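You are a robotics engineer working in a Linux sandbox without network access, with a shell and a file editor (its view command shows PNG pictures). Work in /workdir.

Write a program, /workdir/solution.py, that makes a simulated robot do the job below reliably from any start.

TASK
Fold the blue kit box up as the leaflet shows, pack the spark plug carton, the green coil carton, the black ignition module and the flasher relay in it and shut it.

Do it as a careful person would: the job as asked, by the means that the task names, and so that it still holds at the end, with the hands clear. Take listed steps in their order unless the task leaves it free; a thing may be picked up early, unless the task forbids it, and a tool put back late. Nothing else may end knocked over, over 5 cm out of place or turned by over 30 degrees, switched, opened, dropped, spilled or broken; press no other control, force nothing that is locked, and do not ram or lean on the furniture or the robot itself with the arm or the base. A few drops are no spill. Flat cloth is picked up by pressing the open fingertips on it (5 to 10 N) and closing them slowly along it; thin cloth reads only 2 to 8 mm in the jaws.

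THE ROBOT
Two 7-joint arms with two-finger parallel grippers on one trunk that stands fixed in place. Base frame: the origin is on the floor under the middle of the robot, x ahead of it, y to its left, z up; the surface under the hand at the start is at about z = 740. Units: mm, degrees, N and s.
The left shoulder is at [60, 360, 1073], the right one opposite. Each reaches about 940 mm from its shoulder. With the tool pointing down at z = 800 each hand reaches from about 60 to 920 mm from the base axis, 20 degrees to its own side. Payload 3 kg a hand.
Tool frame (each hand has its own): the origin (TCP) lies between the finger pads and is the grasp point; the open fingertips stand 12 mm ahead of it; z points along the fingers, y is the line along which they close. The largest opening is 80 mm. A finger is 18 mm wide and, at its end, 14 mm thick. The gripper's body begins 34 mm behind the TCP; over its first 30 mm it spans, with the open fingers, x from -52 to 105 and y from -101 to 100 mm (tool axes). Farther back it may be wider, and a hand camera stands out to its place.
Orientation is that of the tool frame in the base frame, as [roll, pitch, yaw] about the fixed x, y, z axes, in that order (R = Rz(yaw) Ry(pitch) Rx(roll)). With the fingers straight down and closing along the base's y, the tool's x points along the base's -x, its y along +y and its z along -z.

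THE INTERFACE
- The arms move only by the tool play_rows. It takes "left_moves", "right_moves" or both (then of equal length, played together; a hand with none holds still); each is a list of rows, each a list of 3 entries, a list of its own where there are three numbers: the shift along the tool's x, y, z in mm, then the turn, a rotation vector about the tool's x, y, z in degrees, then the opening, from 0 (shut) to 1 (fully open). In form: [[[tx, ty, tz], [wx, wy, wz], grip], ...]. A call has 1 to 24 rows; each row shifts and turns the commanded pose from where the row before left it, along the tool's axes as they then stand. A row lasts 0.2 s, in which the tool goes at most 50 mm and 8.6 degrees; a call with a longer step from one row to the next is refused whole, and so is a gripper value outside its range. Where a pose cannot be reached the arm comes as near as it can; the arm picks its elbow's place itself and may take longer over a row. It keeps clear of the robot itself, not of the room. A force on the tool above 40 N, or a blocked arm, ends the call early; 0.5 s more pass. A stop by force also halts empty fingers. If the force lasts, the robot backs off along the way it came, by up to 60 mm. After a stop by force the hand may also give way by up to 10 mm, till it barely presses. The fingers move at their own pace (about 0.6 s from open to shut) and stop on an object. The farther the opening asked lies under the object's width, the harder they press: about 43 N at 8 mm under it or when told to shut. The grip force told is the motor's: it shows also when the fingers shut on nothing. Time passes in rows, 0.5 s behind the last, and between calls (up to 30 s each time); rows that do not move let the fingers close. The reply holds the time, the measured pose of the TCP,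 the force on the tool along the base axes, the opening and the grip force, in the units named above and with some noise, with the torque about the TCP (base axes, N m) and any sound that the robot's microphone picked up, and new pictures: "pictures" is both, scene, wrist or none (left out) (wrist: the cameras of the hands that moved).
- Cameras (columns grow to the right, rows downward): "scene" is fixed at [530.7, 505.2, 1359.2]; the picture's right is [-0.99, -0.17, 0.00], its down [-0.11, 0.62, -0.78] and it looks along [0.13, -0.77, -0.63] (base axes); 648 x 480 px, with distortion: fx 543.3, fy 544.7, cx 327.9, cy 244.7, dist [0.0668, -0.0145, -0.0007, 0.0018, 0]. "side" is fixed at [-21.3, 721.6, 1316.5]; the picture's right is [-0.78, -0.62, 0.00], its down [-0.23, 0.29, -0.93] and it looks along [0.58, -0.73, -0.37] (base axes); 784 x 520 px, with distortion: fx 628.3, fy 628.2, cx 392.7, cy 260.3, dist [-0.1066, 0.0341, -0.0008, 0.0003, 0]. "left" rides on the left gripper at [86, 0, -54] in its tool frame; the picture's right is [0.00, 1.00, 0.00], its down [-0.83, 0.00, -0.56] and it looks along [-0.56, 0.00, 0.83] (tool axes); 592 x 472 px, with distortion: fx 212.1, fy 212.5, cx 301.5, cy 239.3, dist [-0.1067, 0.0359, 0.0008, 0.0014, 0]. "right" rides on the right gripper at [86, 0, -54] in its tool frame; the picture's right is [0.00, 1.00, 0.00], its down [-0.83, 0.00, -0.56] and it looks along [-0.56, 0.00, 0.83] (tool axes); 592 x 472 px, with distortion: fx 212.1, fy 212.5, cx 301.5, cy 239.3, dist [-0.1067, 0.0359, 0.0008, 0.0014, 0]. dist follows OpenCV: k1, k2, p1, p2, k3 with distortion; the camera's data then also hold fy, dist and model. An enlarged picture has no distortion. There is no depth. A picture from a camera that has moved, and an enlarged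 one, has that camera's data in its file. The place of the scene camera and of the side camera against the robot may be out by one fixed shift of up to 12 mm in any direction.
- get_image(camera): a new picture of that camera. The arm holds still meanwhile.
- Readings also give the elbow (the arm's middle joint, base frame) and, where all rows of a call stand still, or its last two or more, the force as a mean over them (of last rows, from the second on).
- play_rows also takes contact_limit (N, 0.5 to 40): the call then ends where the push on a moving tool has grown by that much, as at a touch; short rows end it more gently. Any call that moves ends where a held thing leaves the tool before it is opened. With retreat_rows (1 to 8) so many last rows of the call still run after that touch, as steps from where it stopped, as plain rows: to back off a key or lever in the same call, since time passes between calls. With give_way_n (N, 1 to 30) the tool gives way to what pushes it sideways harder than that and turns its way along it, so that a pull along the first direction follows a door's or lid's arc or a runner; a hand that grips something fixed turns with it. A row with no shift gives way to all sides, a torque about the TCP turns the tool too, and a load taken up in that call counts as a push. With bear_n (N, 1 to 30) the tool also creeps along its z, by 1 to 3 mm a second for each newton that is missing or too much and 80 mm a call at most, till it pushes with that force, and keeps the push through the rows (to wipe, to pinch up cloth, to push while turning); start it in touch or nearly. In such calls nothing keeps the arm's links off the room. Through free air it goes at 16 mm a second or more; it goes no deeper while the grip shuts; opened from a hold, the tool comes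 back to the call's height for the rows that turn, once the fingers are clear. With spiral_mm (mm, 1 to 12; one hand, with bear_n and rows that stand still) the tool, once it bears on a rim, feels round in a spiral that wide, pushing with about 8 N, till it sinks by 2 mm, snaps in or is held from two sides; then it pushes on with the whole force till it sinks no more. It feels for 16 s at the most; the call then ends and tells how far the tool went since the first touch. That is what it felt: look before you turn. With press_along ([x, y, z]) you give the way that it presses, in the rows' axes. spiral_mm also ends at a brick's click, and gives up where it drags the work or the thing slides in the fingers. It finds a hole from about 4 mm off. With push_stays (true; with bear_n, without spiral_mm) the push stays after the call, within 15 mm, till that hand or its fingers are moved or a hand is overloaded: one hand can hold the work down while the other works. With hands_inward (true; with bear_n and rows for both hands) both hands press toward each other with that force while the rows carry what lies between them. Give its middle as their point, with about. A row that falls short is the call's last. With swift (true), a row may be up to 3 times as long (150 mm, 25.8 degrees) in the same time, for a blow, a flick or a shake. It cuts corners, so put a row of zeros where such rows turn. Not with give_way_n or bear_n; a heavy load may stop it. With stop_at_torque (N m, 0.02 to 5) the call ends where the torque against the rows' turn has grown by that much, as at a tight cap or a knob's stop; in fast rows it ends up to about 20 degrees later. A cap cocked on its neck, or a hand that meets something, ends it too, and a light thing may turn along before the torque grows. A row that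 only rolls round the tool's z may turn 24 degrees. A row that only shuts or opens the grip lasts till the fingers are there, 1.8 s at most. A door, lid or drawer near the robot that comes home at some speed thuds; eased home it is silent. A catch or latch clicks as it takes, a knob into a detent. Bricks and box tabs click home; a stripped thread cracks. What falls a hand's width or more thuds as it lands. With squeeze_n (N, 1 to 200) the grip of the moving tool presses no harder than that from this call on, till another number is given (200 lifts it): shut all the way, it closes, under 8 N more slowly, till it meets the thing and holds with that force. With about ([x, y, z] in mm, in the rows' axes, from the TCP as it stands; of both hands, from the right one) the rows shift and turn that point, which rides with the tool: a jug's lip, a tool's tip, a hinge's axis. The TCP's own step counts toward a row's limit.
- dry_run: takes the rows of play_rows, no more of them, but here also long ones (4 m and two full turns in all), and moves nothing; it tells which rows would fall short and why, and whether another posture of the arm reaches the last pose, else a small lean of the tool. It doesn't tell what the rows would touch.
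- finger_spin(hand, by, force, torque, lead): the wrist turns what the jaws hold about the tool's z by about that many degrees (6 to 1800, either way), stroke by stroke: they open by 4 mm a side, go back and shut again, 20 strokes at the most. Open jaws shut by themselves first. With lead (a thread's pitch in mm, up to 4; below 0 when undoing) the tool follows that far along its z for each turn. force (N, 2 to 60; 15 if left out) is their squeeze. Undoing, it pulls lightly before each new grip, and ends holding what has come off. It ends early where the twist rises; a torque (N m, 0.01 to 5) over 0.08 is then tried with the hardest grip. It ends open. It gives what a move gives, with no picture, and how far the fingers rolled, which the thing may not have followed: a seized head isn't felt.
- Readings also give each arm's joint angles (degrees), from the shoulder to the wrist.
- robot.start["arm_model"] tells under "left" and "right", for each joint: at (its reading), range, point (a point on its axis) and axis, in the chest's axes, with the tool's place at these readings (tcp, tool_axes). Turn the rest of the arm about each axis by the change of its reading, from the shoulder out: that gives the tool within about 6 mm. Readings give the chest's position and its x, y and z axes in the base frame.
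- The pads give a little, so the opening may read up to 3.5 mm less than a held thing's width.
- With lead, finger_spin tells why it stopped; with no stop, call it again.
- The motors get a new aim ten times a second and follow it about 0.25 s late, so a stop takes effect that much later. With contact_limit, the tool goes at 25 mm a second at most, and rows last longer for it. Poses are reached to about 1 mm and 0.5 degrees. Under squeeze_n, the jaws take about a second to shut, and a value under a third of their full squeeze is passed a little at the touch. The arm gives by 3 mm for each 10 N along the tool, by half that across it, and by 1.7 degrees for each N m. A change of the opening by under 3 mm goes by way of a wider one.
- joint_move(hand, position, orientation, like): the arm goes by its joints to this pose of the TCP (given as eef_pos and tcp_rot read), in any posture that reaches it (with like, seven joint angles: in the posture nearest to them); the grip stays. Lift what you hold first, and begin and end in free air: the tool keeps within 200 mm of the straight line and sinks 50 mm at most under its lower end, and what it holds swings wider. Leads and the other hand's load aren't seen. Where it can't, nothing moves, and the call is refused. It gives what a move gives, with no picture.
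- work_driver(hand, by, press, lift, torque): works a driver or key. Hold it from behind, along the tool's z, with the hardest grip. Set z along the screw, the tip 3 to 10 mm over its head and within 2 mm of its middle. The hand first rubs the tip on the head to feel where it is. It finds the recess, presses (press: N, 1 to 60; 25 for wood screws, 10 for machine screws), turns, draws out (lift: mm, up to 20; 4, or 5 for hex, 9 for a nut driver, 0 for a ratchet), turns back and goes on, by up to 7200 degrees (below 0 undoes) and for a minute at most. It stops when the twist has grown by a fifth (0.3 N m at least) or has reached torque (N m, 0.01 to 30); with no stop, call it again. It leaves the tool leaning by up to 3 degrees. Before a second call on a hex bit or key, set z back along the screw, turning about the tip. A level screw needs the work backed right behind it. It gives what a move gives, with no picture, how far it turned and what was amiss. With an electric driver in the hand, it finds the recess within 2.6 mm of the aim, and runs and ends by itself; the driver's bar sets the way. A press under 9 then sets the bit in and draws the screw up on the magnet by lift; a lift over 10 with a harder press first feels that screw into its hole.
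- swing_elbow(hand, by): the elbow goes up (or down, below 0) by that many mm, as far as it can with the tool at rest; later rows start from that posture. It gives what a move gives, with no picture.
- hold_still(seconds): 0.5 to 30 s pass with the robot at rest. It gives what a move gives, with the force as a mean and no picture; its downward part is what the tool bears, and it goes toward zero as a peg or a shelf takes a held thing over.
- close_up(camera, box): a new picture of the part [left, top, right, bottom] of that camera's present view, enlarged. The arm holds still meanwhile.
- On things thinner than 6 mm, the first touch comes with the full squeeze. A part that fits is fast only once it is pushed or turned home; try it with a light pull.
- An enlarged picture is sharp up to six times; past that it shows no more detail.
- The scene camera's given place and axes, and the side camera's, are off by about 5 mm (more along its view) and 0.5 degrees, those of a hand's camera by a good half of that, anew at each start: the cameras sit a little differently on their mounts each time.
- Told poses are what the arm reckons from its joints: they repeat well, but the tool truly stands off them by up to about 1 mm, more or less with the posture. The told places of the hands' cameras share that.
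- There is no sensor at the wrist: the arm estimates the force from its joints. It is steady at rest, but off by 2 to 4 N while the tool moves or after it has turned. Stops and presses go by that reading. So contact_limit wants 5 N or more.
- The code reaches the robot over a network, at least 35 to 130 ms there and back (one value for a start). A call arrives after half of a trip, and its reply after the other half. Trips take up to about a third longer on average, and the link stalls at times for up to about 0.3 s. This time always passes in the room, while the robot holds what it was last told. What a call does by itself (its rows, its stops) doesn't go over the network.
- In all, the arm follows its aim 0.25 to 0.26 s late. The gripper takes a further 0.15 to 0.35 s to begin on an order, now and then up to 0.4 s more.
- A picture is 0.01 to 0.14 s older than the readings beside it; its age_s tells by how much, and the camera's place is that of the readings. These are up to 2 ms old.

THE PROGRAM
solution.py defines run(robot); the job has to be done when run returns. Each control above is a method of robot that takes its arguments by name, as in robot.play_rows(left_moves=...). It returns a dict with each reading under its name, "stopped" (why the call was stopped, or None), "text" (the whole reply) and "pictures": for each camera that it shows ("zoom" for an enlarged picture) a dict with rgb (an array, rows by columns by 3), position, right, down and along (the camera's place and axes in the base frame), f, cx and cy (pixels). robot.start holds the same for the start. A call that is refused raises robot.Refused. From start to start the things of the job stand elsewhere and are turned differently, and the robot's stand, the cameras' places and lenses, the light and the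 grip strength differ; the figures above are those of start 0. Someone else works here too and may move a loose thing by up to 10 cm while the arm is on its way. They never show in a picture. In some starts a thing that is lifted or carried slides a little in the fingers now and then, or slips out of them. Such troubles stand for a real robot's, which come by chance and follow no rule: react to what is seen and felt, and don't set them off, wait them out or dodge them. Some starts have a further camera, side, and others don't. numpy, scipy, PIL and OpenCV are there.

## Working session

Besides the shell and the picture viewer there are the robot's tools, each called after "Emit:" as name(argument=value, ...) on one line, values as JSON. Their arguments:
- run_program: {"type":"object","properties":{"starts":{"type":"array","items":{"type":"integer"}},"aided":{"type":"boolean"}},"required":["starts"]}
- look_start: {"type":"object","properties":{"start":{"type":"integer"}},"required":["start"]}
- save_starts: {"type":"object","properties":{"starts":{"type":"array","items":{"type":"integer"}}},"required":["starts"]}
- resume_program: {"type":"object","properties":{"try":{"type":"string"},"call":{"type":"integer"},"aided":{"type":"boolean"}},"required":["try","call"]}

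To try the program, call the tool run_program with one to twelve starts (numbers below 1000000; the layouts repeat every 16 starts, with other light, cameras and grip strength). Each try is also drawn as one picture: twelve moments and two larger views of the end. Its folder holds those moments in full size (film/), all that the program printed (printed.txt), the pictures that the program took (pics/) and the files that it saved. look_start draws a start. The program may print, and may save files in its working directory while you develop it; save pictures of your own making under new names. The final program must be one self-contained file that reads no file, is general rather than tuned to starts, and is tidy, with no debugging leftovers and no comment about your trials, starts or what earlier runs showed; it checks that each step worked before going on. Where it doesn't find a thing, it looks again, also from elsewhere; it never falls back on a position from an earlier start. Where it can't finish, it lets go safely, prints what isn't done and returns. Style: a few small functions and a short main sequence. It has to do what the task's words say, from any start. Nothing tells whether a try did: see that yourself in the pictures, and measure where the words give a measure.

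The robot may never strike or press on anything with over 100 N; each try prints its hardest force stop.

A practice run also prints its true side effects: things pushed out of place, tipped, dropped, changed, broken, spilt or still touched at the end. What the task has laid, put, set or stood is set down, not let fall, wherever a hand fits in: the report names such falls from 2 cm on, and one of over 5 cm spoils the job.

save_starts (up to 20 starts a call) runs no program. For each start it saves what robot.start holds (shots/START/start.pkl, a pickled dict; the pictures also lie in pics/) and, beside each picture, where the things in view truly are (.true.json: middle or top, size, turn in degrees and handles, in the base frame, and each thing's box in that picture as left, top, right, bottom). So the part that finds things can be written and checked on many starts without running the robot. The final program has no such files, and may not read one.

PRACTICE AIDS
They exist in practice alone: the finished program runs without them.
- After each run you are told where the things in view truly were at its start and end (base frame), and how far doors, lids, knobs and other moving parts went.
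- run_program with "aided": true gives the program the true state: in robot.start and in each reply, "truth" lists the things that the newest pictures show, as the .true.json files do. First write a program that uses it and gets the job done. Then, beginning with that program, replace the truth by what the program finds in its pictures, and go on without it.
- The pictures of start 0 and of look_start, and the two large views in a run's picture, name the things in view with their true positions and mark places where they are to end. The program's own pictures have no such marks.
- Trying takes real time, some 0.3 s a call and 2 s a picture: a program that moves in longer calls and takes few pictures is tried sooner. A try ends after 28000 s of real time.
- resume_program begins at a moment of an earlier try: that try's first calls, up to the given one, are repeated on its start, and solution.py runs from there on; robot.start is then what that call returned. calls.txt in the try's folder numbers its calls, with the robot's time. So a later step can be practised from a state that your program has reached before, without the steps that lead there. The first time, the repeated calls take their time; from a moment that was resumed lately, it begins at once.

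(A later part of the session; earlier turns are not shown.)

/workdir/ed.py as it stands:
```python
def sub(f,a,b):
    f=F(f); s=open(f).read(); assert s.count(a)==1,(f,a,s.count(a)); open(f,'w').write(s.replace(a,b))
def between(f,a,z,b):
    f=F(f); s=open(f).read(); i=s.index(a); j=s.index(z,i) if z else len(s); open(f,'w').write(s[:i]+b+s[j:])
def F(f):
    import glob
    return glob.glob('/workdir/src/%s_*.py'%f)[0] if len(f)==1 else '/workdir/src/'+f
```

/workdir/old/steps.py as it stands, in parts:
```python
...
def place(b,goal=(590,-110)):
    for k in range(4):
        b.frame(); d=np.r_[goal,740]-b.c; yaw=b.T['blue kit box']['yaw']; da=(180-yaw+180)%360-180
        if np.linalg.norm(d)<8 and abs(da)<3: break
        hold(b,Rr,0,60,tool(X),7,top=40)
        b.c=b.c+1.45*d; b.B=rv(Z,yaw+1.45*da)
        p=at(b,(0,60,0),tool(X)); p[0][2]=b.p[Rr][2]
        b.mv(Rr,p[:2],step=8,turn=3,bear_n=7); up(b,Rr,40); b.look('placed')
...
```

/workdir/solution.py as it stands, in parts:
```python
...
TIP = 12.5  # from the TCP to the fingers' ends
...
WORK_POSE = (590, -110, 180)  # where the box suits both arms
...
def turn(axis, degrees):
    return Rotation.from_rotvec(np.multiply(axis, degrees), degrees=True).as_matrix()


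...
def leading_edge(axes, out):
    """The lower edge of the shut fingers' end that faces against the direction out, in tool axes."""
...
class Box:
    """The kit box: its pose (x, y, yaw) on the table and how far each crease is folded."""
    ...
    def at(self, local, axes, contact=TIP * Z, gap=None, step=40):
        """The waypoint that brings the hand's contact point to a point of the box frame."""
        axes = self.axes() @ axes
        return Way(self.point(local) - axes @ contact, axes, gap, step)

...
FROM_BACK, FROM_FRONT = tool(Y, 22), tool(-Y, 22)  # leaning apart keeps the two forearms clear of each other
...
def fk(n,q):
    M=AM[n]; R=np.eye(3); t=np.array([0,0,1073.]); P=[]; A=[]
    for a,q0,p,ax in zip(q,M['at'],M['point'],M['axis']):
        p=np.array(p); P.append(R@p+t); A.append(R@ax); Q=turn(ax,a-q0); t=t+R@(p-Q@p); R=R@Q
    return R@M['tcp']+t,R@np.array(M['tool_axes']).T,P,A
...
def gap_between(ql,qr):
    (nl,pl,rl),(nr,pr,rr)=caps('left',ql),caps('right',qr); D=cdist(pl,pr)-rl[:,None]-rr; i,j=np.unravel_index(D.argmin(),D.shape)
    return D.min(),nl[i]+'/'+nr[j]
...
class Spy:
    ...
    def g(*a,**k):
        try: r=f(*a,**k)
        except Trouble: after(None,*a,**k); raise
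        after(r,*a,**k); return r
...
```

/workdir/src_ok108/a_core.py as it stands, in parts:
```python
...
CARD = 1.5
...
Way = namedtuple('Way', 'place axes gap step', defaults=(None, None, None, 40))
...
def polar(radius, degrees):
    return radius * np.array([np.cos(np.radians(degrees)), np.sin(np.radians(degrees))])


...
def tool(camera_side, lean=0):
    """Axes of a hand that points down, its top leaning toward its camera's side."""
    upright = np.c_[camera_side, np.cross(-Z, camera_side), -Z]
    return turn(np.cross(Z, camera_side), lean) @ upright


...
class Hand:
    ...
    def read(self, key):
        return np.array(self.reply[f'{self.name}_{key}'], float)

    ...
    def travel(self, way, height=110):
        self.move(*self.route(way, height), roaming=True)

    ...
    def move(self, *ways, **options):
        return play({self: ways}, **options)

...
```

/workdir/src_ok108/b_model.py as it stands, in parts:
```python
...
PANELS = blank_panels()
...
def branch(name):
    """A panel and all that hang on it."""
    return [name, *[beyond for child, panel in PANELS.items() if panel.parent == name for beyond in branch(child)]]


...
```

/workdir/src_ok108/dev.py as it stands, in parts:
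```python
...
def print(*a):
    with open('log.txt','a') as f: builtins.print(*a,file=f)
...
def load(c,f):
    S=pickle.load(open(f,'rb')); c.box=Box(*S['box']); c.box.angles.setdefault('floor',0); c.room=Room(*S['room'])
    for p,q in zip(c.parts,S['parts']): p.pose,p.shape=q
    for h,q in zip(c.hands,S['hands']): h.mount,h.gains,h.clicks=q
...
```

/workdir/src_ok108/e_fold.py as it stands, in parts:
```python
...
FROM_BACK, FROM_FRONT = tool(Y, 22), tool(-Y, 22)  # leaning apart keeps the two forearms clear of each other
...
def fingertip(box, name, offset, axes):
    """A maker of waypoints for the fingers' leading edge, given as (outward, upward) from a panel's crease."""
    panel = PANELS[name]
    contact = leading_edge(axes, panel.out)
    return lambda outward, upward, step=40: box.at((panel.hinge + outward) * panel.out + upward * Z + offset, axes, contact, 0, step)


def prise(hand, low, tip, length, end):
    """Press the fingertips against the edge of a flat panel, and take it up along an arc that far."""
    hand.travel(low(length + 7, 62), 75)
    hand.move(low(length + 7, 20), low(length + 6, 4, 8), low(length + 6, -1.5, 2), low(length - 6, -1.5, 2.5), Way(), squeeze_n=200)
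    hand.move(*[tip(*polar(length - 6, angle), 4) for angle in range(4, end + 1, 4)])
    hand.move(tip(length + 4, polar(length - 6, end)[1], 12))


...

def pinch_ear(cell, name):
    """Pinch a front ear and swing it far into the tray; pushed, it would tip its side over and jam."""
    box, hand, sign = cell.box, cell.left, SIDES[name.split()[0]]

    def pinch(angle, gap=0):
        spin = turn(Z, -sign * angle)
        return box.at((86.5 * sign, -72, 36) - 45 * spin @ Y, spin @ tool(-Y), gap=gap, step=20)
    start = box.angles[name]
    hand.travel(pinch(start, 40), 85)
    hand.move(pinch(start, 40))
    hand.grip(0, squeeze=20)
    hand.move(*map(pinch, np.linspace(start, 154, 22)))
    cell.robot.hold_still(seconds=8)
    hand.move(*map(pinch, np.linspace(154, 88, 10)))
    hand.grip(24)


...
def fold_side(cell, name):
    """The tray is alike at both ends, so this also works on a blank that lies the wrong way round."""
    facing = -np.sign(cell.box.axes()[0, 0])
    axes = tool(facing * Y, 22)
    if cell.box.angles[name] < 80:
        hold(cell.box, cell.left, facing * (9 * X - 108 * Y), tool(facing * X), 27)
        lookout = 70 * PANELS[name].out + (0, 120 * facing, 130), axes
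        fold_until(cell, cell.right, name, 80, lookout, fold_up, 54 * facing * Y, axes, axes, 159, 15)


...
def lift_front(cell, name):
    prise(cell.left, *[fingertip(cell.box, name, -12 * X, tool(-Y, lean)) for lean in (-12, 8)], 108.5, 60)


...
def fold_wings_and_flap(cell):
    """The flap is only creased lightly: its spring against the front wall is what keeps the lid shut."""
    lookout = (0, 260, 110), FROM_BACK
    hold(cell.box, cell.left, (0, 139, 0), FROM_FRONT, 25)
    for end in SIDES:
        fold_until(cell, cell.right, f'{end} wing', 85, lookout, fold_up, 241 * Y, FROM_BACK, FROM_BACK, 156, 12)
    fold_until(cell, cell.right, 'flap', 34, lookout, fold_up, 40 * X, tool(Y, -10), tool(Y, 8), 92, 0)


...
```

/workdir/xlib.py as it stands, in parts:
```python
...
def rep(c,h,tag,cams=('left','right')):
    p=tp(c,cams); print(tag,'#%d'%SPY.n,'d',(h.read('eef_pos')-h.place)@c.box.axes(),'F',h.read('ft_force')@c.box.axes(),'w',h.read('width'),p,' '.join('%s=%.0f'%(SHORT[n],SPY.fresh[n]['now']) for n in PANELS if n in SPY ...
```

Emit:
resume_program(try="108_start153", call=312, aided=true)

```text
start 153: the program ran to its end; ended at 1133 s after 465 calls; force stops 1, the hardest at 40 N; side effects: kit box is still touched; kit box lid is still touched; picture: runs/112_start153/film.png
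truly, at the start (base frame, mm): blue kit box middle [667.0, -218.0, 741.0], turned -6.0 degrees; spark plug carton middle [727.0, -511.0, 752.0], turned -112.0 degrees; blue kit box inside top [667.0, -217.0, 742.0], turned -6.0 degrees; green coil carton middle [570.0, -546.0, 762.0], turned -95.0 degrees; black ignition module middle [673.0, 182.0, 751.0], turned -128.0 degrees; flasher relay middle [547.0, 131.0, 760.0], turned -85.0 degrees; blue kit box left lid wing middle [584.0, -8.0, 741.0], turned to 0.0 degrees (shut 90.0, open 0.0); blue kit box left front ear middle [546.0, -308.0, 741.0], turned to -0.0 degrees (shut 90.0, open 0.0); blue kit box left back ear middle [566.0, -108.0, 741.0], turned to 0.0 degrees (shut 90.0, open 0.0); blue kit box inner wall middle [652.0, -375.0, 741.0], turned to -0.0 degrees (shut 90.0, open 0.0); blue kit box wall top middle [654.0, -347.0, 741.0], turned to -0.0 degrees (shut 90.0, open 0.0); blue kit box lid flap middle [695.0, 71.0, 741.0], turned to 0.0 degrees (shut 90.0, open 0.0); blue kit box lid middle [686.0, -22.0, 741.0], turned to 0.0 degrees (shut 90.0, open 0.0); blue kit box front wall middle [657.0, -319.0, 741.0], turned to -0.0 degrees (shut 90.0, open 0.0); blue kit box back wall middle [677.0, -118.0, 741.0], turned to -0.0 degrees (shut 90.0, open 0.0); blue kit box left side middle [555.0, -207.0, 741.0], turned to -0.0 degrees (shut 90.0, open 0.0)
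truly, at the end (base frame, mm): blue kit box middle [602.0, -123.0, 741.0], turned 177.0 degrees; spark plug carton middle [697.0, -594.0, 752.0], turned -113.0 degrees; green coil carton middle [570.0, -546.0, 762.0], turned -95.0 degrees; black ignition module middle [673.0, 182.0, 751.0], turned -128.0 degrees; flasher relay middle [545.0, 190.0, 760.0], turned -47.0 degrees; blue kit box right back ear middle [500.0, -216.0, 767.0], turned to -21.1 degrees (shut 90.0, open 0.0); blue kit box back wall middle [596.0, -224.0, 741.0], turned to 0.1 degrees (shut 90.0, open 0.0); blue kit box inner wall middle [610.0, 34.0, 742.0], turned to 0.5 degrees (shut 90.0, open 0.0); blue kit box wall top middle [609.0, 6.0, 741.0], turned to 0.5 degrees (shut 90.0, open 0.0); blue kit box lid middle [591.0, -320.0, 741.0], turned to 0.0 degrees (shut 90.0, open 0.0); blue kit box right lid wing middle [488.0, -318.0, 741.0], turned to 0.5 degrees (shut 90.0, open 0.0); blue kit box front wall middle [607.0, -22.0, 741.0], turned to -0.0 degrees (shut 90.0, open 0.0); blue kit box right side middle [516.0, -118.0, 767.0], turned to 89.7 degrees (shut 90.0, open 0.0); blue kit box left front ear middle [662.0, -53.0, 766.0], turned to 87.5 degrees (shut 90.0, open 0.0); blue kit box right front ear middle [549.0, -47.0, 767.0], turned to 88.7 degrees (shut 90.0, open 0.0); blue kit box left back ear middle [692.0, -226.0, 767.0], turned to -21.9 degrees (shut 90.0, open 0.0)
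truly, parts that move: blue kit box left lid wing turns from 90 (shut) to 0 (open) degrees: 0 at the start, 0 to 0 on the way, 0 at the end; blue kit box left front ear turns from 90 (shut) to 0 (open) degrees: -0 at the start, -0 to 87.8 on the way, 87.5 at the end; blue kit box left back ear turns from 90 (shut) to 0 (open) degrees: 0 at the start, -22.3 to 0 on the way, -21.9 at the end; blue kit box inner wall turns from 90 (shut) to 0 (open) degrees: -0 at the start, -0 to 13.4 on the way, 0.5 at the end; blue kit box wall top turns from 90 (shut) to 0 (open) degrees: -0 at the start, -0.3 to 13.2 on the way, 0.5 at the end; blue kit box lid flap turns from 90 (shut) to 0 (open) degrees: 0 at the start, 0 to 0 on the way, 0 at the end; blue kit box lid turns from 90 (shut) to 0 (open) degrees: 0 at the start, 0 to 0 on the way, 0 at the end; blue kit box front wall turns from 90 (shut) to 0 (open) degrees: -0 at the start, -0.1 to 7.2 on the way, -0 at the end
```

```bash
cd /workdir && cat runs/112_start153/log.txt
```

```text
0 [ 593. -114.  180.] [-0.0, 0.3, 0.4]
7 [ 598. -118.  179.] [-0.0, 0.4, 0.5]
14 [ 599. -120.  178.] [-0.0, 0.4, 0.5]
21 [ 602. -123.  177.] [-0.0, 0.5, 0.5]
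cur 3.1:7,4 3.5:6,5 3.7:7,8 3.8:8,7 4.6:10,9 4.7:9,6 4.9:9,6 5.1:12,5 5.3:12,7 5.7:10,7 5.7:13,8 6.1:12,6 6.1:12,7 6.1:14,10 6.5:12,5 7.1:16,6 7.3:13,7 7.5:16,10 7.6:14,6 7.8:16,7 8.7:16,4 8.8:17,10
yaw 3.5:6,6 3.5:7,4 4.0:8,6 4.2:8,6 4.3:9,7 4.5:7,7 4.6:8,7 4.7:8,7 4.8:6,4 5.2:10,8 5.5:10,7 5.5:9,5 5.8:10,6 6.4:11,6 6.5:10,2 6.7:13,9 7.0:10,3 7.1:10,6 7.4:14,9 7.5:12,8 7.5:12,9 8.5STOP
X-20 3.4:2,3 3.4:5,4 3.4:6,5 3.5:7,4 3.8:6,5 3.9:6,4 4.0:3,3 4.9:7,5 5.3:7,3 5.3:9,4 5.8:11,7 6.0:10,10 6.6:12,7 6.8:10,5 6.9:12,8 7.3:12,10 7.4:10,7 7.5:12,7 7.7:12,8 7.8:13,6 7.8:13,8 8.7:15,6
```

```bash
cd /workdir && ls runs/108_start153 | grep -v pkl; awk '$1>=311 && $1<=320' runs/108_start153/arms.txt | cut -c1-130; head -8 runs/110_start153/arms.txt | cut -c1-130
cat > x4.py <<'E'
def exp(c):
    load(c,'/workdir/runs/108_start153/state4.pkl'); box,hand=c.box,c.left
    print(hand.place,hand.read('tcp_rot'), hand.read('ft_force'),hand.read('width'),hand.read('finger_force'),c.right.place,c.right.read('ft_force'))
    box.pose=np.array([591.3,-113.8,180.]); L=108.5
    low,tip=[fingertip(box,'front wall',-12*X,tool(-Y,a)) for a in (-12,8)]
    w=low(L-6,-1.5); print(w.place); hand.place,hand.axes,hand.gap=w.place,w.axes,0
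    for a in (4,8,12):
        hand.move(tip(*polar(L-6,a),4)); rep(c,hand,a,('left',)); print([SPY.T[n]['now'] for n in branch('front wall')])
E
./mx x4.py
```

```text
arms.txt
calls.txt
film
film.png
log.txt
pics
printed.txt
solution.py
311 93 hand/plate door 216 p [586  21 882] [ 313  400 1275] [-24  42  55 117 -28  28 -45] [ 540 -227  753] [ 242 -196 1288] [ 51  
313 100 knob/plate door 216 p [602  82 816] [ 321  325 1267] [ -2  41  34 106 -42  52 -33] [ 540 -227  753] [ 242 -196 1288] [ 51 
314 101 knob/plate door 216 j [602  82 816] [ 332  349 1252] [ -9  45  43 105 -50  56 -29] [ 540 -227  753] [ 242 -196 1288] [ 51 
315 101 knob/plate door 216 j [602  82 816] [ 345  376 1231] [-16  51  52 104 -58  62 -25] [ 540 -227  753] [ 242 -196 1288] [ 51 
316 101 col/plate door 216 p [603  74 754] [ 364  361 1191] [-11  58  47 100 -62  60 -23] [ 541 -227  753] [ 242 -196 1288] [ 51  
317 99 knob/plate door 216 p [602  43 825] [ 350  417 1212] [-24  56  58 108 -56  47 -28] [ 541 -228  753] [ 242 -196 1288] [ 51  
318 85 knob/plate door 216 p [602  23 840] [ 350  405 1216] [-22  55  59 106 -55  48 -28] [ 541 -228  753] [ 242 -196 1288] [ 51  
319 130 knob/plate door 216 p [603  83 840] [ 334  445 1228] [-31  53  61 112 -55  47 -31] [ 541 -228  753] [ 242 -196 1288] [ 51 
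320 96 hand/plate door 216 p [591  21 882] [ 338  457 1213] [-34  58  67 114 -53  39 -31] [ 541 -228  753] [ 242 -196 1288] [ 51  
1 101 knob/plate door 216 p [603  82 816] [ 321  324 1266] [ -2  41  34 105 -42  53 -33] [ 540 -227  754] [ 242 -195 1288] [ 51  3
2 101 knob/plate door 216 j [602  82 816] [ 331  346 1253] [ -8  44  42 105 -49  56 -30] [ 540 -227  754] [ 242 -195 1288] [ 51  3
3 101 knob/plate door 216 j [603  82 816] [ 344  377 1230] [-16  51  52 104 -58  62 -25] [ 540 -227  754] [ 242 -195 1288] [ 51  3
4 101 col/plate door 216 p [603  74 753] [ 364  361 1193] [-11  58  47 100 -62  60 -23] [ 541 -227  754] [ 242 -195 1288] [ 51  35
5 123 knob/plate door 216 p [603  69 786] [ 354  429 1197] [-26  58  55 109 -60  44 -29] [ 541 -228  754] [ 242 -195 1288] [ 51  3
7 136 knob/plate door 216 p [603  87 787] [ 348  440 1200] [-28  57  55 111 -60  43 -30] [ 541 -228  754] [ 242 -195 1288] [ 51  3
9 103 knob/plate door 216 p [605  82 816] [ 346  378 1229] [-16  51  52 103 -59  63 -25] [ 541 -228  754] [ 242 -195 1288] [ 51  3
10 100 col/plate door 216 p [605  73 753] [ 365  363 1190] [-12  58  48 100 -63  60 -22] [ 541 -228  754] [ 242 -195 1288] [ 51  3
```

Emit:
resume_program(try="108_start153", call=316, aided=true)

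```text
start 153: the program ran to its end; ended at 500 s after 6 calls; force stops 0; side effects: kit box is still touched; kit box inner is still touched; kit box lid is still touched; picture: runs/113_start153/film.png
truly, at the start (base frame, mm): blue kit box middle [667.0, -218.0, 741.0], turned -6.0 degrees; spark plug carton middle [727.0, -511.0, 752.0], turned -112.0 degrees; blue kit box inside top [667.0, -217.0, 742.0], turned -6.0 degrees; green coil carton middle [570.0, -546.0, 762.0], turned -95.0 degrees; black ignition module middle [673.0, 182.0, 751.0], turned -128.0 degrees; flasher relay middle [547.0, 131.0, 760.0], turned -85.0 degrees; blue kit box left lid wing middle [584.0, -8.0, 741.0], turned to 0.0 degrees (shut 90.0, open 0.0); blue kit box left front ear middle [546.0, -308.0, 741.0], turned to -0.0 degrees (shut 90.0, open 0.0); blue kit box left back ear middle [566.0, -108.0, 741.0], turned to 0.0 degrees (shut 90.0, open 0.0); blue kit box inner wall middle [652.0, -375.0, 741.0], turned to -0.0 degrees (shut 90.0, open 0.0); blue kit box wall top middle [654.0, -347.0, 741.0], turned to -0.0 degrees (shut 90.0, open 0.0); blue kit box lid flap middle [695.0, 71.0, 741.0], turned to 0.0 degrees (shut 90.0, open 0.0); blue kit box lid middle [686.0, -22.0, 741.0], turned to 0.0 degrees (shut 90.0, open 0.0); blue kit box front wall middle [657.0, -319.0, 741.0], turned to -0.0 degrees (shut 90.0, open 0.0); blue kit box back wall middle [677.0, -118.0, 741.0], turned to -0.0 degrees (shut 90.0, open 0.0); blue kit box left side middle [555.0, -207.0, 741.0], turned to -0.0 degrees (shut 90.0, open 0.0)
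truly, at the end (base frame, mm): blue kit box middle [593.0, -114.0, 741.0], turned -180.0 degrees; spark plug carton middle [697.0, -594.0, 752.0], turned -113.0 degrees; blue kit box inside top [593.0, -115.0, 742.0], turned -180.0 degrees; green coil carton middle [570.0, -546.0, 762.0], turned -95.0 degrees; black ignition module middle [673.0, 182.0, 751.0], turned -128.0 degrees; flasher relay middle [545.0, 190.0, 760.0], turned -47.0 degrees; blue kit box inner wall middle [592.0, 41.0, 753.0], turned to 11.1 degrees (shut 90.0, open 0.0); blue kit box right back ear middle [497.0, -213.0, 767.0], turned to -21.5 degrees (shut 90.0, open 0.0); blue kit box back wall middle [593.0, -215.0, 741.0], turned to 0.1 degrees (shut 90.0, open 0.0); blue kit box wall top middle [592.0, 15.0, 742.0], turned to 11.2 degrees (shut 90.0, open 0.0); blue kit box front wall middle [593.0, -13.0, 741.0], turned to 0.7 degrees (shut 90.0, open 0.0); blue kit box lid middle [594.0, -312.0, 741.0], turned to -0.0 degrees (shut 90.0, open 0.0); blue kit box right lid wing middle [491.0, -316.0, 741.0], turned to 0.4 degrees (shut 90.0, open 0.0); blue kit box right side middle [507.0, -115.0, 767.0], turned to 90.1 degrees (shut 90.0, open 0.0); blue kit box left front ear middle [649.0, -41.0, 766.0], turned to 87.8 degrees (shut 90.0, open 0.0); blue kit box right front ear middle [536.0, -42.0, 767.0], turned to 89.0 degrees (shut 90.0, open 0.0)
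truly, parts that move: blue kit box left lid wing turns from 90 (shut) to 0 (open) degrees: 0 at the start, 0 to 0 on the way, 0 at the end; blue kit box left front ear turns from 90 (shut) to 0 (open) degrees: -0 at the start, -0 to 87.8 on the way, 87.8 at the end; blue kit box left back ear turns from 90 (shut) to 0 (open) degrees: 0 at the start, -22.3 to 0 on the way, -22.3 at the end; blue kit box inner wall turns from 90 (shut) to 0 (open) degrees: -0 at the start, -0 to 11.1 on the way, 11.1 at the end; blue kit box wall top turns from 90 (shut) to 0 (open) degrees: -0 at the start, -0.3 to 11.2 on the way, 11.2 at the end; blue kit box lid flap turns from 90 (shut) to 0 (open) degrees: 0 at the start, 0 to 0 on the way, 0 at the end; blue kit box lid turns from 90 (shut) to 0 (open) degrees: 0 at the start, 0 to 0 on the way, -0 at the end; blue kit box front wall turns from 90 (shut) to 0 (open) degrees: -0 at the start, -0 to 2.5 on the way, 0.7 at the end
```

```bash
cd /workdir && cat runs/113_start153/log.txt
```

```text
[604.   74.3 753.7] [180.  -12.5  90.2] [-0.7 11.9  4.5] 0.0 23.4 [ 541.2 -227.9  754. ] [-3.8  1.1 25.3]
[603.3  69.4 752.6]
4 #2 d [-0.9 -4.1  0.5] F [ 0.1 -7.9  0.2] w 0.0 [ 593. -114.  180.] NS=90 NFE=89 NBE=-22 FFE=88
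[2.5, 1.5, 1.3]
8 #4 d [-0.5 -3.7  0.4] F [-1.1 -7.1  0.9] w 0.0 [ 593. -114.  180.] WT=6 IW=5 NS=90 NFE=89 NBE=-22 FFE=88
[2.2, 5.6, 5.4]
12 #6 d [-0.4 -2.5  0.5] F [ 1.2 -7.   0.2] w 0.0 [ 593. -114.  180.] WT=11 IW=11 NS=90 NFE=89 NBE=-22 FFE=88
[0.7, 11.2, 11.1]
```

```bash
cd /workdir && cat > looks.py <<'E'
import sys,glob,re
for n in sys.argv[1:]:
  for d in sorted(glob.glob(f'runs/{n}_*')):
    s=open(d+'/log.txt').read().split('STEP ')[1:]
    print(d[5:],' '.join('%s:%d'%(x[0],len(re.findall(r' box [lr] ',x))) for x in s if x[0] in '2345679'),'T',sum(x.count('TROUBLE') for x in s))
E
python3 looks.py 095 098 100 101 108
```

```text
095_start106 2:4 3:4 4:2 5:5 6:6 7:2 9:2 T 2
095_start112 2:4 3:4 4:2 5:5 6:6 7:2 9:2 T 0
095_start113 2:4 3:4 4:2 5:5 6:6 7:2 9:2 T 0
095_start114 2:4 3:4 4:2 5:5 6:6 7:2 9:2 T 3
095_start115 2:4 3:4 4:3 5:5 6:6 7:2 9:2 T 2
095_start116 2:4 3:4 4:2 5:5 6:6 7:2 9:2 T 1
095_start117 2:4 3:4 4:3 5:5 6:6 7:2 9:2 T 1
095_start118 2:4 3:4 4:2 5:5 6:12 7:2 9:2 T 2
098_start119 2:4 3:4 4:2 5:5 6:6 7:2 9:2 T 0
098_start120 2:4 3:4 4:2 5:5 6:6 7:2 9:2 T 1
098_start121 2:4 3:4 4:2 5:5 6:6 7:2 9:2 T 1
098_start122 2:4 3:4 4:2 5:5 6:6 7:2 9:2 T 1
098_start123 2:5 3:4 4:2 5:5 6:6 7:2 9:2 T 2
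098_start124 2:4 3:4 4:6 5:5 6:6 7:2 T 9
098_start125 2:4 3:4 4:3 5:5 6:6 7:2 9:2 T 1
098_start126 2:4 3:4 4:2 5:5 6:6 7:2 9:2 T 2
100_start124 2:4 3:4 4:4 5:5 6:6 7:2 9:2 T 1
100_start127 2:4 3:4 4:3 5:5 6:6 7:2 9:2 T 0
100_start128 2:4 3:4 4:18 T 6
100_start130 2:4 3:4 4:6 5:5 6:6 7:2 9:2 T 1
100_start131 2:4 3:4 4:4 5:5 6:9 7:2 9:2 T 1
100_start137 2:4 3:4 4:3 5:5 6:6 7:2 9:2 T 1
101_start128 2:4 3:4 4:3 5:5 6:6 7:2 9:2 T 0
101_start131 2:4 3:4 4:3 5:5 6:6 7:2 9:2 T 0
101_start132 2:4 3:4 4:3 5:5 6:6 7:2 9:2 T 0
101_start133 2:4 3:4 4:3 5:5 6:6 7:2 9:2 T 1
101_start134 2:4 3:4 4:8 5:5 6:6 7:2 9:2 T 2
101_start135 2:4 3:4 4:3 5:5 6:6 7:2 9:2 T 2
101_start136  T 6
101_start138 2:4 3:4 4:3 5:5 6:6 7:2 9:2 T 0
108_start136 2:4 3:4 4:3 5:5 6:6 7:2 9:2 T 0
108_start139 2:4 3:4 4:3 5:5 6:6 7:2 9:2 T 0
108_start140 2:4 3:4 4:3 5:5 6:6 7:2 9:2 T 0
108_start141 2:4 3:4 4:3 5:5 6:6 7:2 9:2 T 0
108_start142 2:4 3:4 4:3 5:5 6:9 7:2 9:2 T 1
108_start143 2:4 3:4 4:3 5:5 6:9 7:2 9:2 T 2
108_start145 2:4 3:4 4:3 5:5 6:6 7:2 9:2 T 0
108_start153 2:4 3:4 4:16 5:5 6:6 7:2 9:2 T 5
```

```bash
cd /workdir && awk '$1>=715 && $1<=728' runs/108_start153/arms.txt | cut -c1-200
cat > t1.py <<'E'
exec(open('solution.py').read())
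import builtins; print=builtins.print
box=Box(WORK_POSE)
def ik2(n,w,want,q):
    def f(q):
        t,R,P,_=fk(n,q); lw=np.cross(Z,P[6]-P[0]); return np.r_[t-w.place,5*Rotation.from_matrix(R.T@w.axes).as_rotvec(degrees=True),(P[3]-P[0])@lw/np.linalg.norm(lw)-want]
    return least_squares(f,q).x
ql=ik2('left',box.at((0,139,0),FROM_FRONT,(9,0,TIP)),150,[-40,60,50,70,-40,50,-45]); print(ql)
for name,A in {'Y-10':tool(Y,-10),'Y8':tool(Y,8),'X20':tool(X,20),'X-20':tool(X,-20),'X10':tool(X,10),'X-10':tool(X,-10),**{'y%d,%d'%(a,l):turn(Z,a)@tool(Y,l) for a in (-60,-30,30,60) for l in (-10,0,10)}}.items():
    o=[]
    for off in (40,0,-40):
      tip=fingertip(box,'flap',off*X,A); g=[]
      for u,v in ((39,0),(24,31),(0,34)):
        w=tip(u,v); qr=ik2('right',w,np.interp(w.place[1],(-550,-280),(180,75)),[30,40,-50,110,30,40,0]); g.append(gap_between(ql,qr))
      o.append(' '.join('%.0f'%x[0] for x in g)+' '+g[1][1])
    print(name,leading_edge(A,Y),o)
E
python3 t1.py
```

```text
715 43 l6b/plate door 216 p [ 601 -263  756] [ 333  185 1036] [ 20  88  58  49 -54  48 -33] [ 555 -448  816] [ 253 -196 1278] [  56   41  -58  133   49   33 -127]
716 55 knob/knob door 170 j [ 601 -263  756] [ 333  185 1036] [ 20  88  58  50 -54  48 -33] [ 555 -448  816] [ 254 -242 1307] [  47   33  -50  135   34   27 -117]
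717 55 knob/knob door 159 j [ 601 -263  756] [ 333  185 1036] [ 20  88  58  50 -54  47 -33] [ 555 -447  815] [ 255 -253 1312] [  44   31  -47  135   31   25 -115]
718 21 knob/plate door 161 p [ 601 -263  756] [ 333  185 1036] [ 20  88  58  50 -54  48 -33] [ 555 -440  753] [ 290 -250 1276] [  36   39  -36  132   37   19 -117]
719 68 knob/plate door 95 p [ 601 -262  756] [ 334  185 1038] [ 19  88  58  50 -54  48 -34] [ 555 -428  784] [ 275 -317 1315] [  21   28  -26  132   44   29 -131]
720 76 knob/plate door 87 p [ 601 -262  756] [ 334  185 1038] [ 19  88  58  50 -54  48 -34] [ 555 -448  781] [ 279 -325 1312] [  18   29  -26  131   44   29 -133]
721 44 knob/knob door 105 p [ 601 -262  756] [ 334  185 1038] [ 19  88  58  50 -54  48 -34] [ 556 -399  785] [ 270 -307 1317] [  23   27  -25  133   44   28 -128]
722 44 knob/knob door 105 p [ 601 -262  756] [ 334  185 1038] [ 19  88  58  50 -54  48 -34] [ 556 -399  785] [ 270 -307 1317] [  23   27  -25  133   44   28 -128]
723 78 knob/knob door 93 p [ 601 -262  756] [ 333  184 1038] [ 20  88  58  50 -54  48 -34] [ 555 -429  813] [ 256 -319 1330] [  24   24  -30  133   40   31 -128]
724 78 knob/fing door 78 p [ 601 -262  756] [ 333  186 1038] [ 19  88  58  50 -54  48 -33] [ 597 -385  861] [ 248 -334 1338] [  19   22  -26  125   45   47 -129]
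725 77 knob/fing door 92 j [ 601 -262  756] [ 333  186 1038] [ 20  88  58  50 -54  48 -34] [ 597 -385  862] [ 249 -320 1335] [  25   23  -33  124   48   49 -131]
726 78 knob/fing door 114 j [ 601 -262  756] [ 334  185 1038] [ 20  88  58  50 -54  48 -34] [ 597 -385  862] [ 252 -298 1329] [  33   26  -42  124   53   52 -134]
727 77 knob/fing door 133 j [ 601 -262  756] [ 334  186 1038] [ 20  88  58  50 -54  48 -34] [ 597 -385  861] [ 255 -278 1322] [  39   29  -48  123   57   55 -136]
728 77 knob/fing door 133 p [ 601 -262  756] [ 334  186 1038] [ 20  88  58  50 -54  48 -34] [ 597 -385  861] [ 255 -278 1322] [  39   29  -48  123   57   55 -136]
[  6.5 100.1  81.2  64.7 -88.3  55.9 -20.2]
Y-10 [-9.   0.  12.5] ['13 28 6 knob/knob', '-12 16 -1 knob/plate', '-21 5 -4 knob/plate']
Y8 [-9.   0.  12.5] ['46 61 48 knob/plate', '48 60 44 knob/plate', '57 65 53 knob/l6']
X20 [ 9.  14.  12.5] ['51 56 36 knob/hand', '35 43 23 knob/l6', '26 33 21 knob/l6']
X-20 [-9.  14.  12.5] ['20 39 23 knob/plate', '31 47 28 knob/plate', '52 63 46 col/plate']
X10 [ 9.  14.  12.5] ['27 43 29 knob/plate', '22 36 21 knob/plate', '23 34 24 knob/l6']
X-10 [-9.  14.  12.5] ['20 42 25 knob/plate', '21 40 23 knob/plate', '35 50 39 knob/plate']
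y-60,-10 [-9.  14.  12.5] ['9 32 27 knob/plate', '4 26 19 knob/plate', '17 34 24 knob/plate']
y-60,0 [-9.  14.  12.5] ['22 42 38 knob/plate', '18 36 31 knob/plate', '27 41 33 knob/plate']
y-60,10 [-9.  14.  12.5] ['50 61 53 knob/plate', '45 55 45 knob/plate', '44 52 40 knob/l6']
y-30,-10 [-9.  14.  12.5] ['3 28 18 knob/plate', '-11 15 8 knob/plate', '-2 18 8 knob/plate']
y-30,0 [-9.  14.  12.5] ['19 39 35 knob/plate', '18 35 29 knob/plate', '29 42 34 knob/plate']
y-30,10 [-9.  14.  12.5] ['58 68 59 knob/plate', '59 67 55 knob/l6', '61 68 54 knob/l6']
y30,-10 [ -9.  -14.   12.5] ['12 41 39 knob/plate', '-8 19 17 knob/plate', '-19 6 2 knob/plate']
y30,0 [ -9.  -14.   12.5] ['22 44 39 knob/plate', '17 36 30 knob/plate', '23 38 31 knob/plate']
y30,10 [ -9.  -14.   12.5] ['51 64 57 knob/plate', '54 66 56 knob/plate', '67 75 61 knob/l6']
y60,-10 [ -9.  -14.   12.5] ['9 33 26 knob/plate', '-1 20 14 knob/plate', '-2 16 8 knob/plate']
y60,0 [ -9.  -14.   12.5] ['21 42 33 knob/plate', '18 36 31 knob/plate', '27 41 34 knob/plate']
y60,10 [ -9.  -14.   12.5] ['36 52 42 knob/plate', '43 56 48 knob/plate', '60 70 58 knob/plate']
```

```bash
cd /workdir && cat > e1.py <<'E'
from ed import *
between('e','def prise(','def pinch_ear','''def prise(hand, tip, length, end):
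    """Press the fingertips against the edge of a flat panel, and take it up along an arc that far."""
    hand.travel(tip(length + 7, 62), 75)
    hand.move(tip(length + 7, 20), tip(length + 6, 4, 8), tip(length + 6, -1.5, 2), tip(length - 6, -1.5, 2.5), Way(), squeeze_n=200)
    hand.move(*[tip(*polar(length - 6, angle), 4) for angle in range(4, end + 1, 4)])
    hand.move(tip(length + 4, polar(length - 6, end)[1], 12))


def fold_up(cell, name, offset, axes, end, seconds):
    """Fold a panel that lies on the table, and hold it bent past its goal, since the card springs back."""
    box, hand, panel = cell.box, cell.right, PANELS[name]
    length = max(np.dot(panel.outline, panel.out[:2])) - panel.hinge
    tip = fingertip(box, name, offset, axes)
    if box.angles[name] < 14:
        prise(hand, tip, length, 52)
    else:
        hand.travel(tip(length + 6, 62), 75)
    under = [tip(u + 0.5, max(5, v - 8), 6) for u, v in (polar(length - 2, angle) for angle in range(14, 90, 6))]
    over = [tip(*polar(length - 11, angle) + polar(CARD / 2, angle - 90) + (0, CARD / 2)) for angle in np.linspace(92, end, 10)]
    hand.move(tip(length + 6, 6, 12), *under, *over)
    if seconds:
        cell.robot.hold_still(seconds=seconds)
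    hand.move(*over[::-2], tip(30, length - 7), tip(30, 62))


''')
sub('e','54 * facing * Y, axes, axes, 159, 15)','54 * facing * Y, axes, 159, 15)')
sub('e',"prise(cell.left, *[fingertip(cell.box, name, -12 * X, tool(-Y, lean)) for lean in (-12, 8)], 108.5, 60)","prise(cell.left, fingertip(cell.box, name, -12 * X, tool(X, -20)), 108.5, 60)")
sub('e',"241 * Y, FROM_BACK, FROM_BACK, 156","241 * Y, FROM_BACK, 156")
sub('e',"40 * X, tool(Y, -10), tool(Y, 8), 92, 0)","32 * X, tool(X, 20), 92, 0)")
E
python3 e1.py && ./mk 4 8 108_start153 4 && grep -n "^28[3-6] " runs/108_start153/calls.txt
```

```text
283:283 452.0 s play_rows
284:284 452.8 s play_rows
285:285 453.0 s get_image
286:286 455.5 s play_rows
```

Emit:
resume_program(try="108_start153", call=285, aided=true)

```text
start 153: the program ran to its end; ended at 913 s after 250 calls; force stops 0; side effects: none; picture: runs/114_start153/film.png
truly, at the start (base frame, mm): blue kit box middle [667.0, -218.0, 741.0], turned -6.0 degrees; spark plug carton middle [727.0, -511.0, 752.0], turned -112.0 degrees; blue kit box inside top [667.0, -217.0, 742.0], turned -6.0 degrees; green coil carton middle [570.0, -546.0, 762.0], turned -95.0 degrees; black ignition module middle [673.0, 182.0, 751.0], turned -128.0 degrees; flasher relay middle [547.0, 131.0, 760.0], turned -85.0 degrees; blue kit box left lid wing middle [584.0, -8.0, 741.0], turned to 0.0 degrees (shut 90.0, open 0.0); blue kit box left front ear middle [546.0, -308.0, 741.0], turned to -0.0 degrees (shut 90.0, open 0.0); blue kit box left back ear middle [566.0, -108.0, 741.0], turned to 0.0 degrees (shut 90.0, open 0.0); blue kit box inner wall middle [652.0, -375.0, 741.0], turned to -0.0 degrees (shut 90.0, open 0.0); blue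 kit box wall top middle [654.0, -347.0, 741.0], turned to -0.0 degrees (shut 90.0, open 0.0); blue kit box lid flap middle [695.0, 71.0, 741.0], turned to 0.0 degrees (shut 90.0, open 0.0); blue kit box lid middle [686.0, -22.0, 741.0], turned to 0.0 degrees (shut 90.0, open 0.0); blue kit box front wall middle [657.0, -319.0, 741.0], turned to -0.0 degrees (shut 90.0, open 0.0); blue kit box back wall middle [677.0, -118.0, 741.0], turned to -0.0 degrees (shut 90.0, open 0.0); blue kit box left side middle [555.0, -207.0, 741.0], turned to -0.0 degrees (shut 90.0, open 0.0)
truly, at the end (base frame, mm): blue kit box middle [598.0, -121.0, 741.0], turned 180.0 degrees; spark plug carton middle [697.0, -594.0, 752.0], turned -113.0 degrees; blue kit box inside top [598.0, -122.0, 742.0], turned 180.0 degrees; green coil carton middle [570.0, -544.0, 762.0], turned -95.0 degrees; black ignition module middle [673.0, 182.0, 751.0], turned -128.0 degrees; flasher relay middle [545.0, 190.0, 760.0], turned -47.0 degrees; blue kit box lid flap middle [596.0, -360.0, 872.0], turned to 43.5 degrees (shut 90.0, open 0.0); blue kit box lid middle [596.0, -297.0, 810.0], turned to 2.0 degrees (shut 90.0, open 0.0); blue kit box right lid wing middle [514.0, -288.0, 829.0], turned to 89.7 degrees (shut 90.0, open 0.0); blue kit box left lid wing middle [678.0, -289.0, 829.0], turned to 91.5 degrees (shut 90.0, open 0.0); blue kit box back wall middle [597.0, -217.0, 755.0], turned to 33.1 degrees (shut 90.0, open 0.0); blue kit box wall top middle [598.0, -48.0, 793.0], turned to 90.1 degrees (shut 90.0, open 0.0); blue kit box right back ear middle [539.0, -193.0, 767.0], turned to 89.6 degrees (shut 90.0, open 0.0); blue kit box left back ear middle [656.0, -193.0, 767.0],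 turned to 91.1 degrees (shut 90.0, open 0.0); blue kit box front wall middle [598.0, -46.0, 767.0], turned to 89.5 degrees (shut 90.0, open 0.0); blue kit box inner wall middle [598.0, -51.0, 767.0], turned to 89.1 degrees (shut 90.0, open 0.0)
truly, parts that move: blue kit box left lid wing turns from 90 (shut) to 0 (open) degrees: 0 at the start, 0 to 153.8 on the way, 91.5 at the end; blue kit box left front ear turns from 90 (shut) to 0 (open) degrees: -0 at the start, -44.4 to 153.6 on the way, 89.6 at the end; blue kit box left back ear turns from 90 (shut) to 0 (open) degrees: 0 at the start, -44.4 to 153.2 on the way, 91.1 at the end; blue kit box inner wall turns from 90 (shut) to 0 (open) degrees: -0 at the start, -0 to 106 on the way, 89.1 at the end; blue kit box wall top turns from 90 (shut) to 0 (open) degrees: -0 at the start, -0.4 to 102.7 on the way, 90.1 at the end; blue kit box lid flap turns from 90 (shut) to 0 (open) degrees: 0 at the start, 0 to 89.5 on the way, 43.5 at the end; blue kit box lid turns from 90 (shut) to 0 (open) degrees: 0 at the start, -0.1 to 15.5 on the way, 2 at the end; blue kit box front wall turns from 90 (shut) to 0 (open) degrees: -0 at the start, -0 to 90.5 on the way, 89.5 at the end
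```

```bash
cd /workdir && ./lf 114_start153 'STEP 4' 60 200; sort -k2 -n runs/114_start153/arms.txt | head -8 | cut -c1-170
```

```text
STEP 4 fold_front #0 t=453 real 0
 #13 t=467 box lr [589.7 -113.7 181.1] err [-1.3 -0.7 0.1] NBE=-22/-22 FBE=-22/-22
 #27 t=489 box l [591.3 -113.7 180. ] err [-0.7 -0.7 -1. ] NBE=-22/-22 FBE=-22
 #35 t=504 None [] l [599.5 81.3 754.6] F[-3.6 12.1 4.9] w0.0
 #46 t=522 box l [591.4 -114.2 179.9] err [-1.6 -0.2 -0.1] FW=18/16 WT=0/5 NBE=-22/-22 FBE=-22
 #71 t=572 None ['heard: click, click'] l [610.8 -46.2 759.7] F[-6.1 3.5 20.5] w10.1
 #89 t=593 box l [592.9 -118.4 179.5] err [-1.1 -1.4 -0.5] IW=35/89 NBE=-22/-21 FBE=-22
STEP 5 fold_back_ears #89 t=593 real 156
 #99 t=605 box lr [592.2 -117.5 180.4] err [-1.8 -0.5 0.4] NBE=-22/-21 FBE=-22/-22
 #107 t=618 box l [592.7 -118.1 179.4] err [-1.3 -1.1 -0.6] NBE=-22/-21 FBE=-22
 #116 t=629 box r [594.9 -118. 179.5] err [0.9 -1. -0.5] NBE=-22/-21 FBE=-22/-22
 #123 t=655 box r [595.5 -118.2 179.3] err [0.5 -1.2 -0.7] NBE=87/90 FBE=-22/-22
 #126 t=658 box r [595.7 -118.1 179.2] err [0.7 -1.1 -0.8] NBE=87/90 FBE=-22/-22
 #133 t=683 box r [596.7 -119.3 178.9] err [1.7 -1.3 -1.1] NBE=87/90 FBE=93/91
STEP 6 fold_wings_and_flap #133 t=683 real 260
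 #147 t=699 box lr [597.2 -117.1 179.5] err [2.2 0.9 -0.5] NBE=87/90 FBE=93/91
 #162 t=722 box r [597. -119. 179.5] err [1. -1. -0.5] NBE=87/90 FBE=93/91
 #173 t=758 box r [598.2 -119.2 179.8] err [1.2 -0.2 -0.2] NBE=87/90 NWG=91/90 FBE=93/91
 #176 t=760 box r [598.2 -119.2 179.8] err [1.2 -0.2 -0.2] NBE=87/90 NWG=91/90 FBE=93/91
 #187 t=796 box r [599.4 -119.6 179.3] err [2.4 -0.6 -0.7] NBE=87/90 NWG=91/90 FBE=93/91 FWG=93/92
 #190 t=799 box r [599.5 -119.4 179.3] err [2.5 -0.4 -0.7] NBE=87/90 NWG=91/90 FBE=93/91 FWG=93/92
 #204 t=827 box r [599.9 -119.1 179.2] err [1.9 -0.1 -0.8] flap=49/49 NBE=87/90 NWG=91/90 FBE=93/91 FWG=93/92
STEP 7 fold_back_wall #204 t=827 real 436
 #213 t=840 box lr [598.7 -119.1 179.5] err [1.7 -1.1 -0.5] flap=49/49 NBE=87/90 NWG=91/90 FBE=93/91 FWG=93/92
 #223 t=856 box l [595.9 -119.4 179.3] err [-1.1 -1.4 -0.7] flap=49/49 NBE=87/90 NWG=91 FBE=93/91 FWG=93
 #239 t=898 box r [599. -121. 179.3] err [1. -0. -0.7] BW=36 flap=45/44 NBE=87/90 NWG=91 FBE=93/91 FWG=93
END #239 t=898 real 517
55 16 hand/hand door 215 p [608 -52 778] [ 362  295 1181] [  1  59  43  89 -49  51  63] [ 542 -227  753] [ 242 -196 1289] [ 51  35 -29 131  46  23 -18]
231 17 knob/hand door 302 p [597 -43 806] [ 361  370 1197] [-13  57  48 108 -30  19 -48] [ 594 -179  967] [ 132 -110 1270] [ 92  48 -78 113  27  64   2]
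56 17 hand/hand door 215 p [609 -50 778] [ 362  297 1180] [  1  59  43  89 -49  51  63] [ 542 -227  753] [ 242 -197 1289] [ 51  35 -29 131  46  23 -18]
67 17 hand/hand door 211 p [610 -44 771] [ 362  299 1181] [  0  59  42  90 -49  50  62] [ 539 -227  769] [ 233 -201 1300] [ 53  32 -32 132  43  24 -16]
72 17 hand/hand door 211 p [609 -44 768] [ 362  297 1180] [  1  59  42  90 -48  50  62] [ 539 -227  769] [ 233 -201 1300] [ 53  32 -32 132  43  24 -16]
62 18 hand/hand door 211 p [609 -44 778] [ 360  301 1185] [  0  59  43  90 -49  51  62] [ 539 -227  769] [ 233 -201 1300] [ 53  32 -32 132  43  24 -16]
64 18 hand/hand door 211 p [610 -44 777] [ 361  301 1184] [  0  59  43  90 -49  50  62] [ 539 -227  769] [ 233 -201 1300] [ 53  32 -32 132  43  24 -16]
68 18 hand/hand door 211 p [610 -44 760] [ 364  297 1175] [  1  60  42  89 -50  49  62] [ 539 -227  769] [ 233 -201 1300] [ 53  32 -32 132  43  24 -16]
```

```bash
cd /workdir && cp -r src src_114 && cat src/[a-f]_*.py > solution.py && python3 -m pyflakes solution.py 2>&1 | head; python3 fake.py 2>&1 | tail -3; cat src/[a-f]_*.py | cmp - solution.py
```

```text
python3.13: No module named pyflakes
386 [ 590. -110.  180.] []
```

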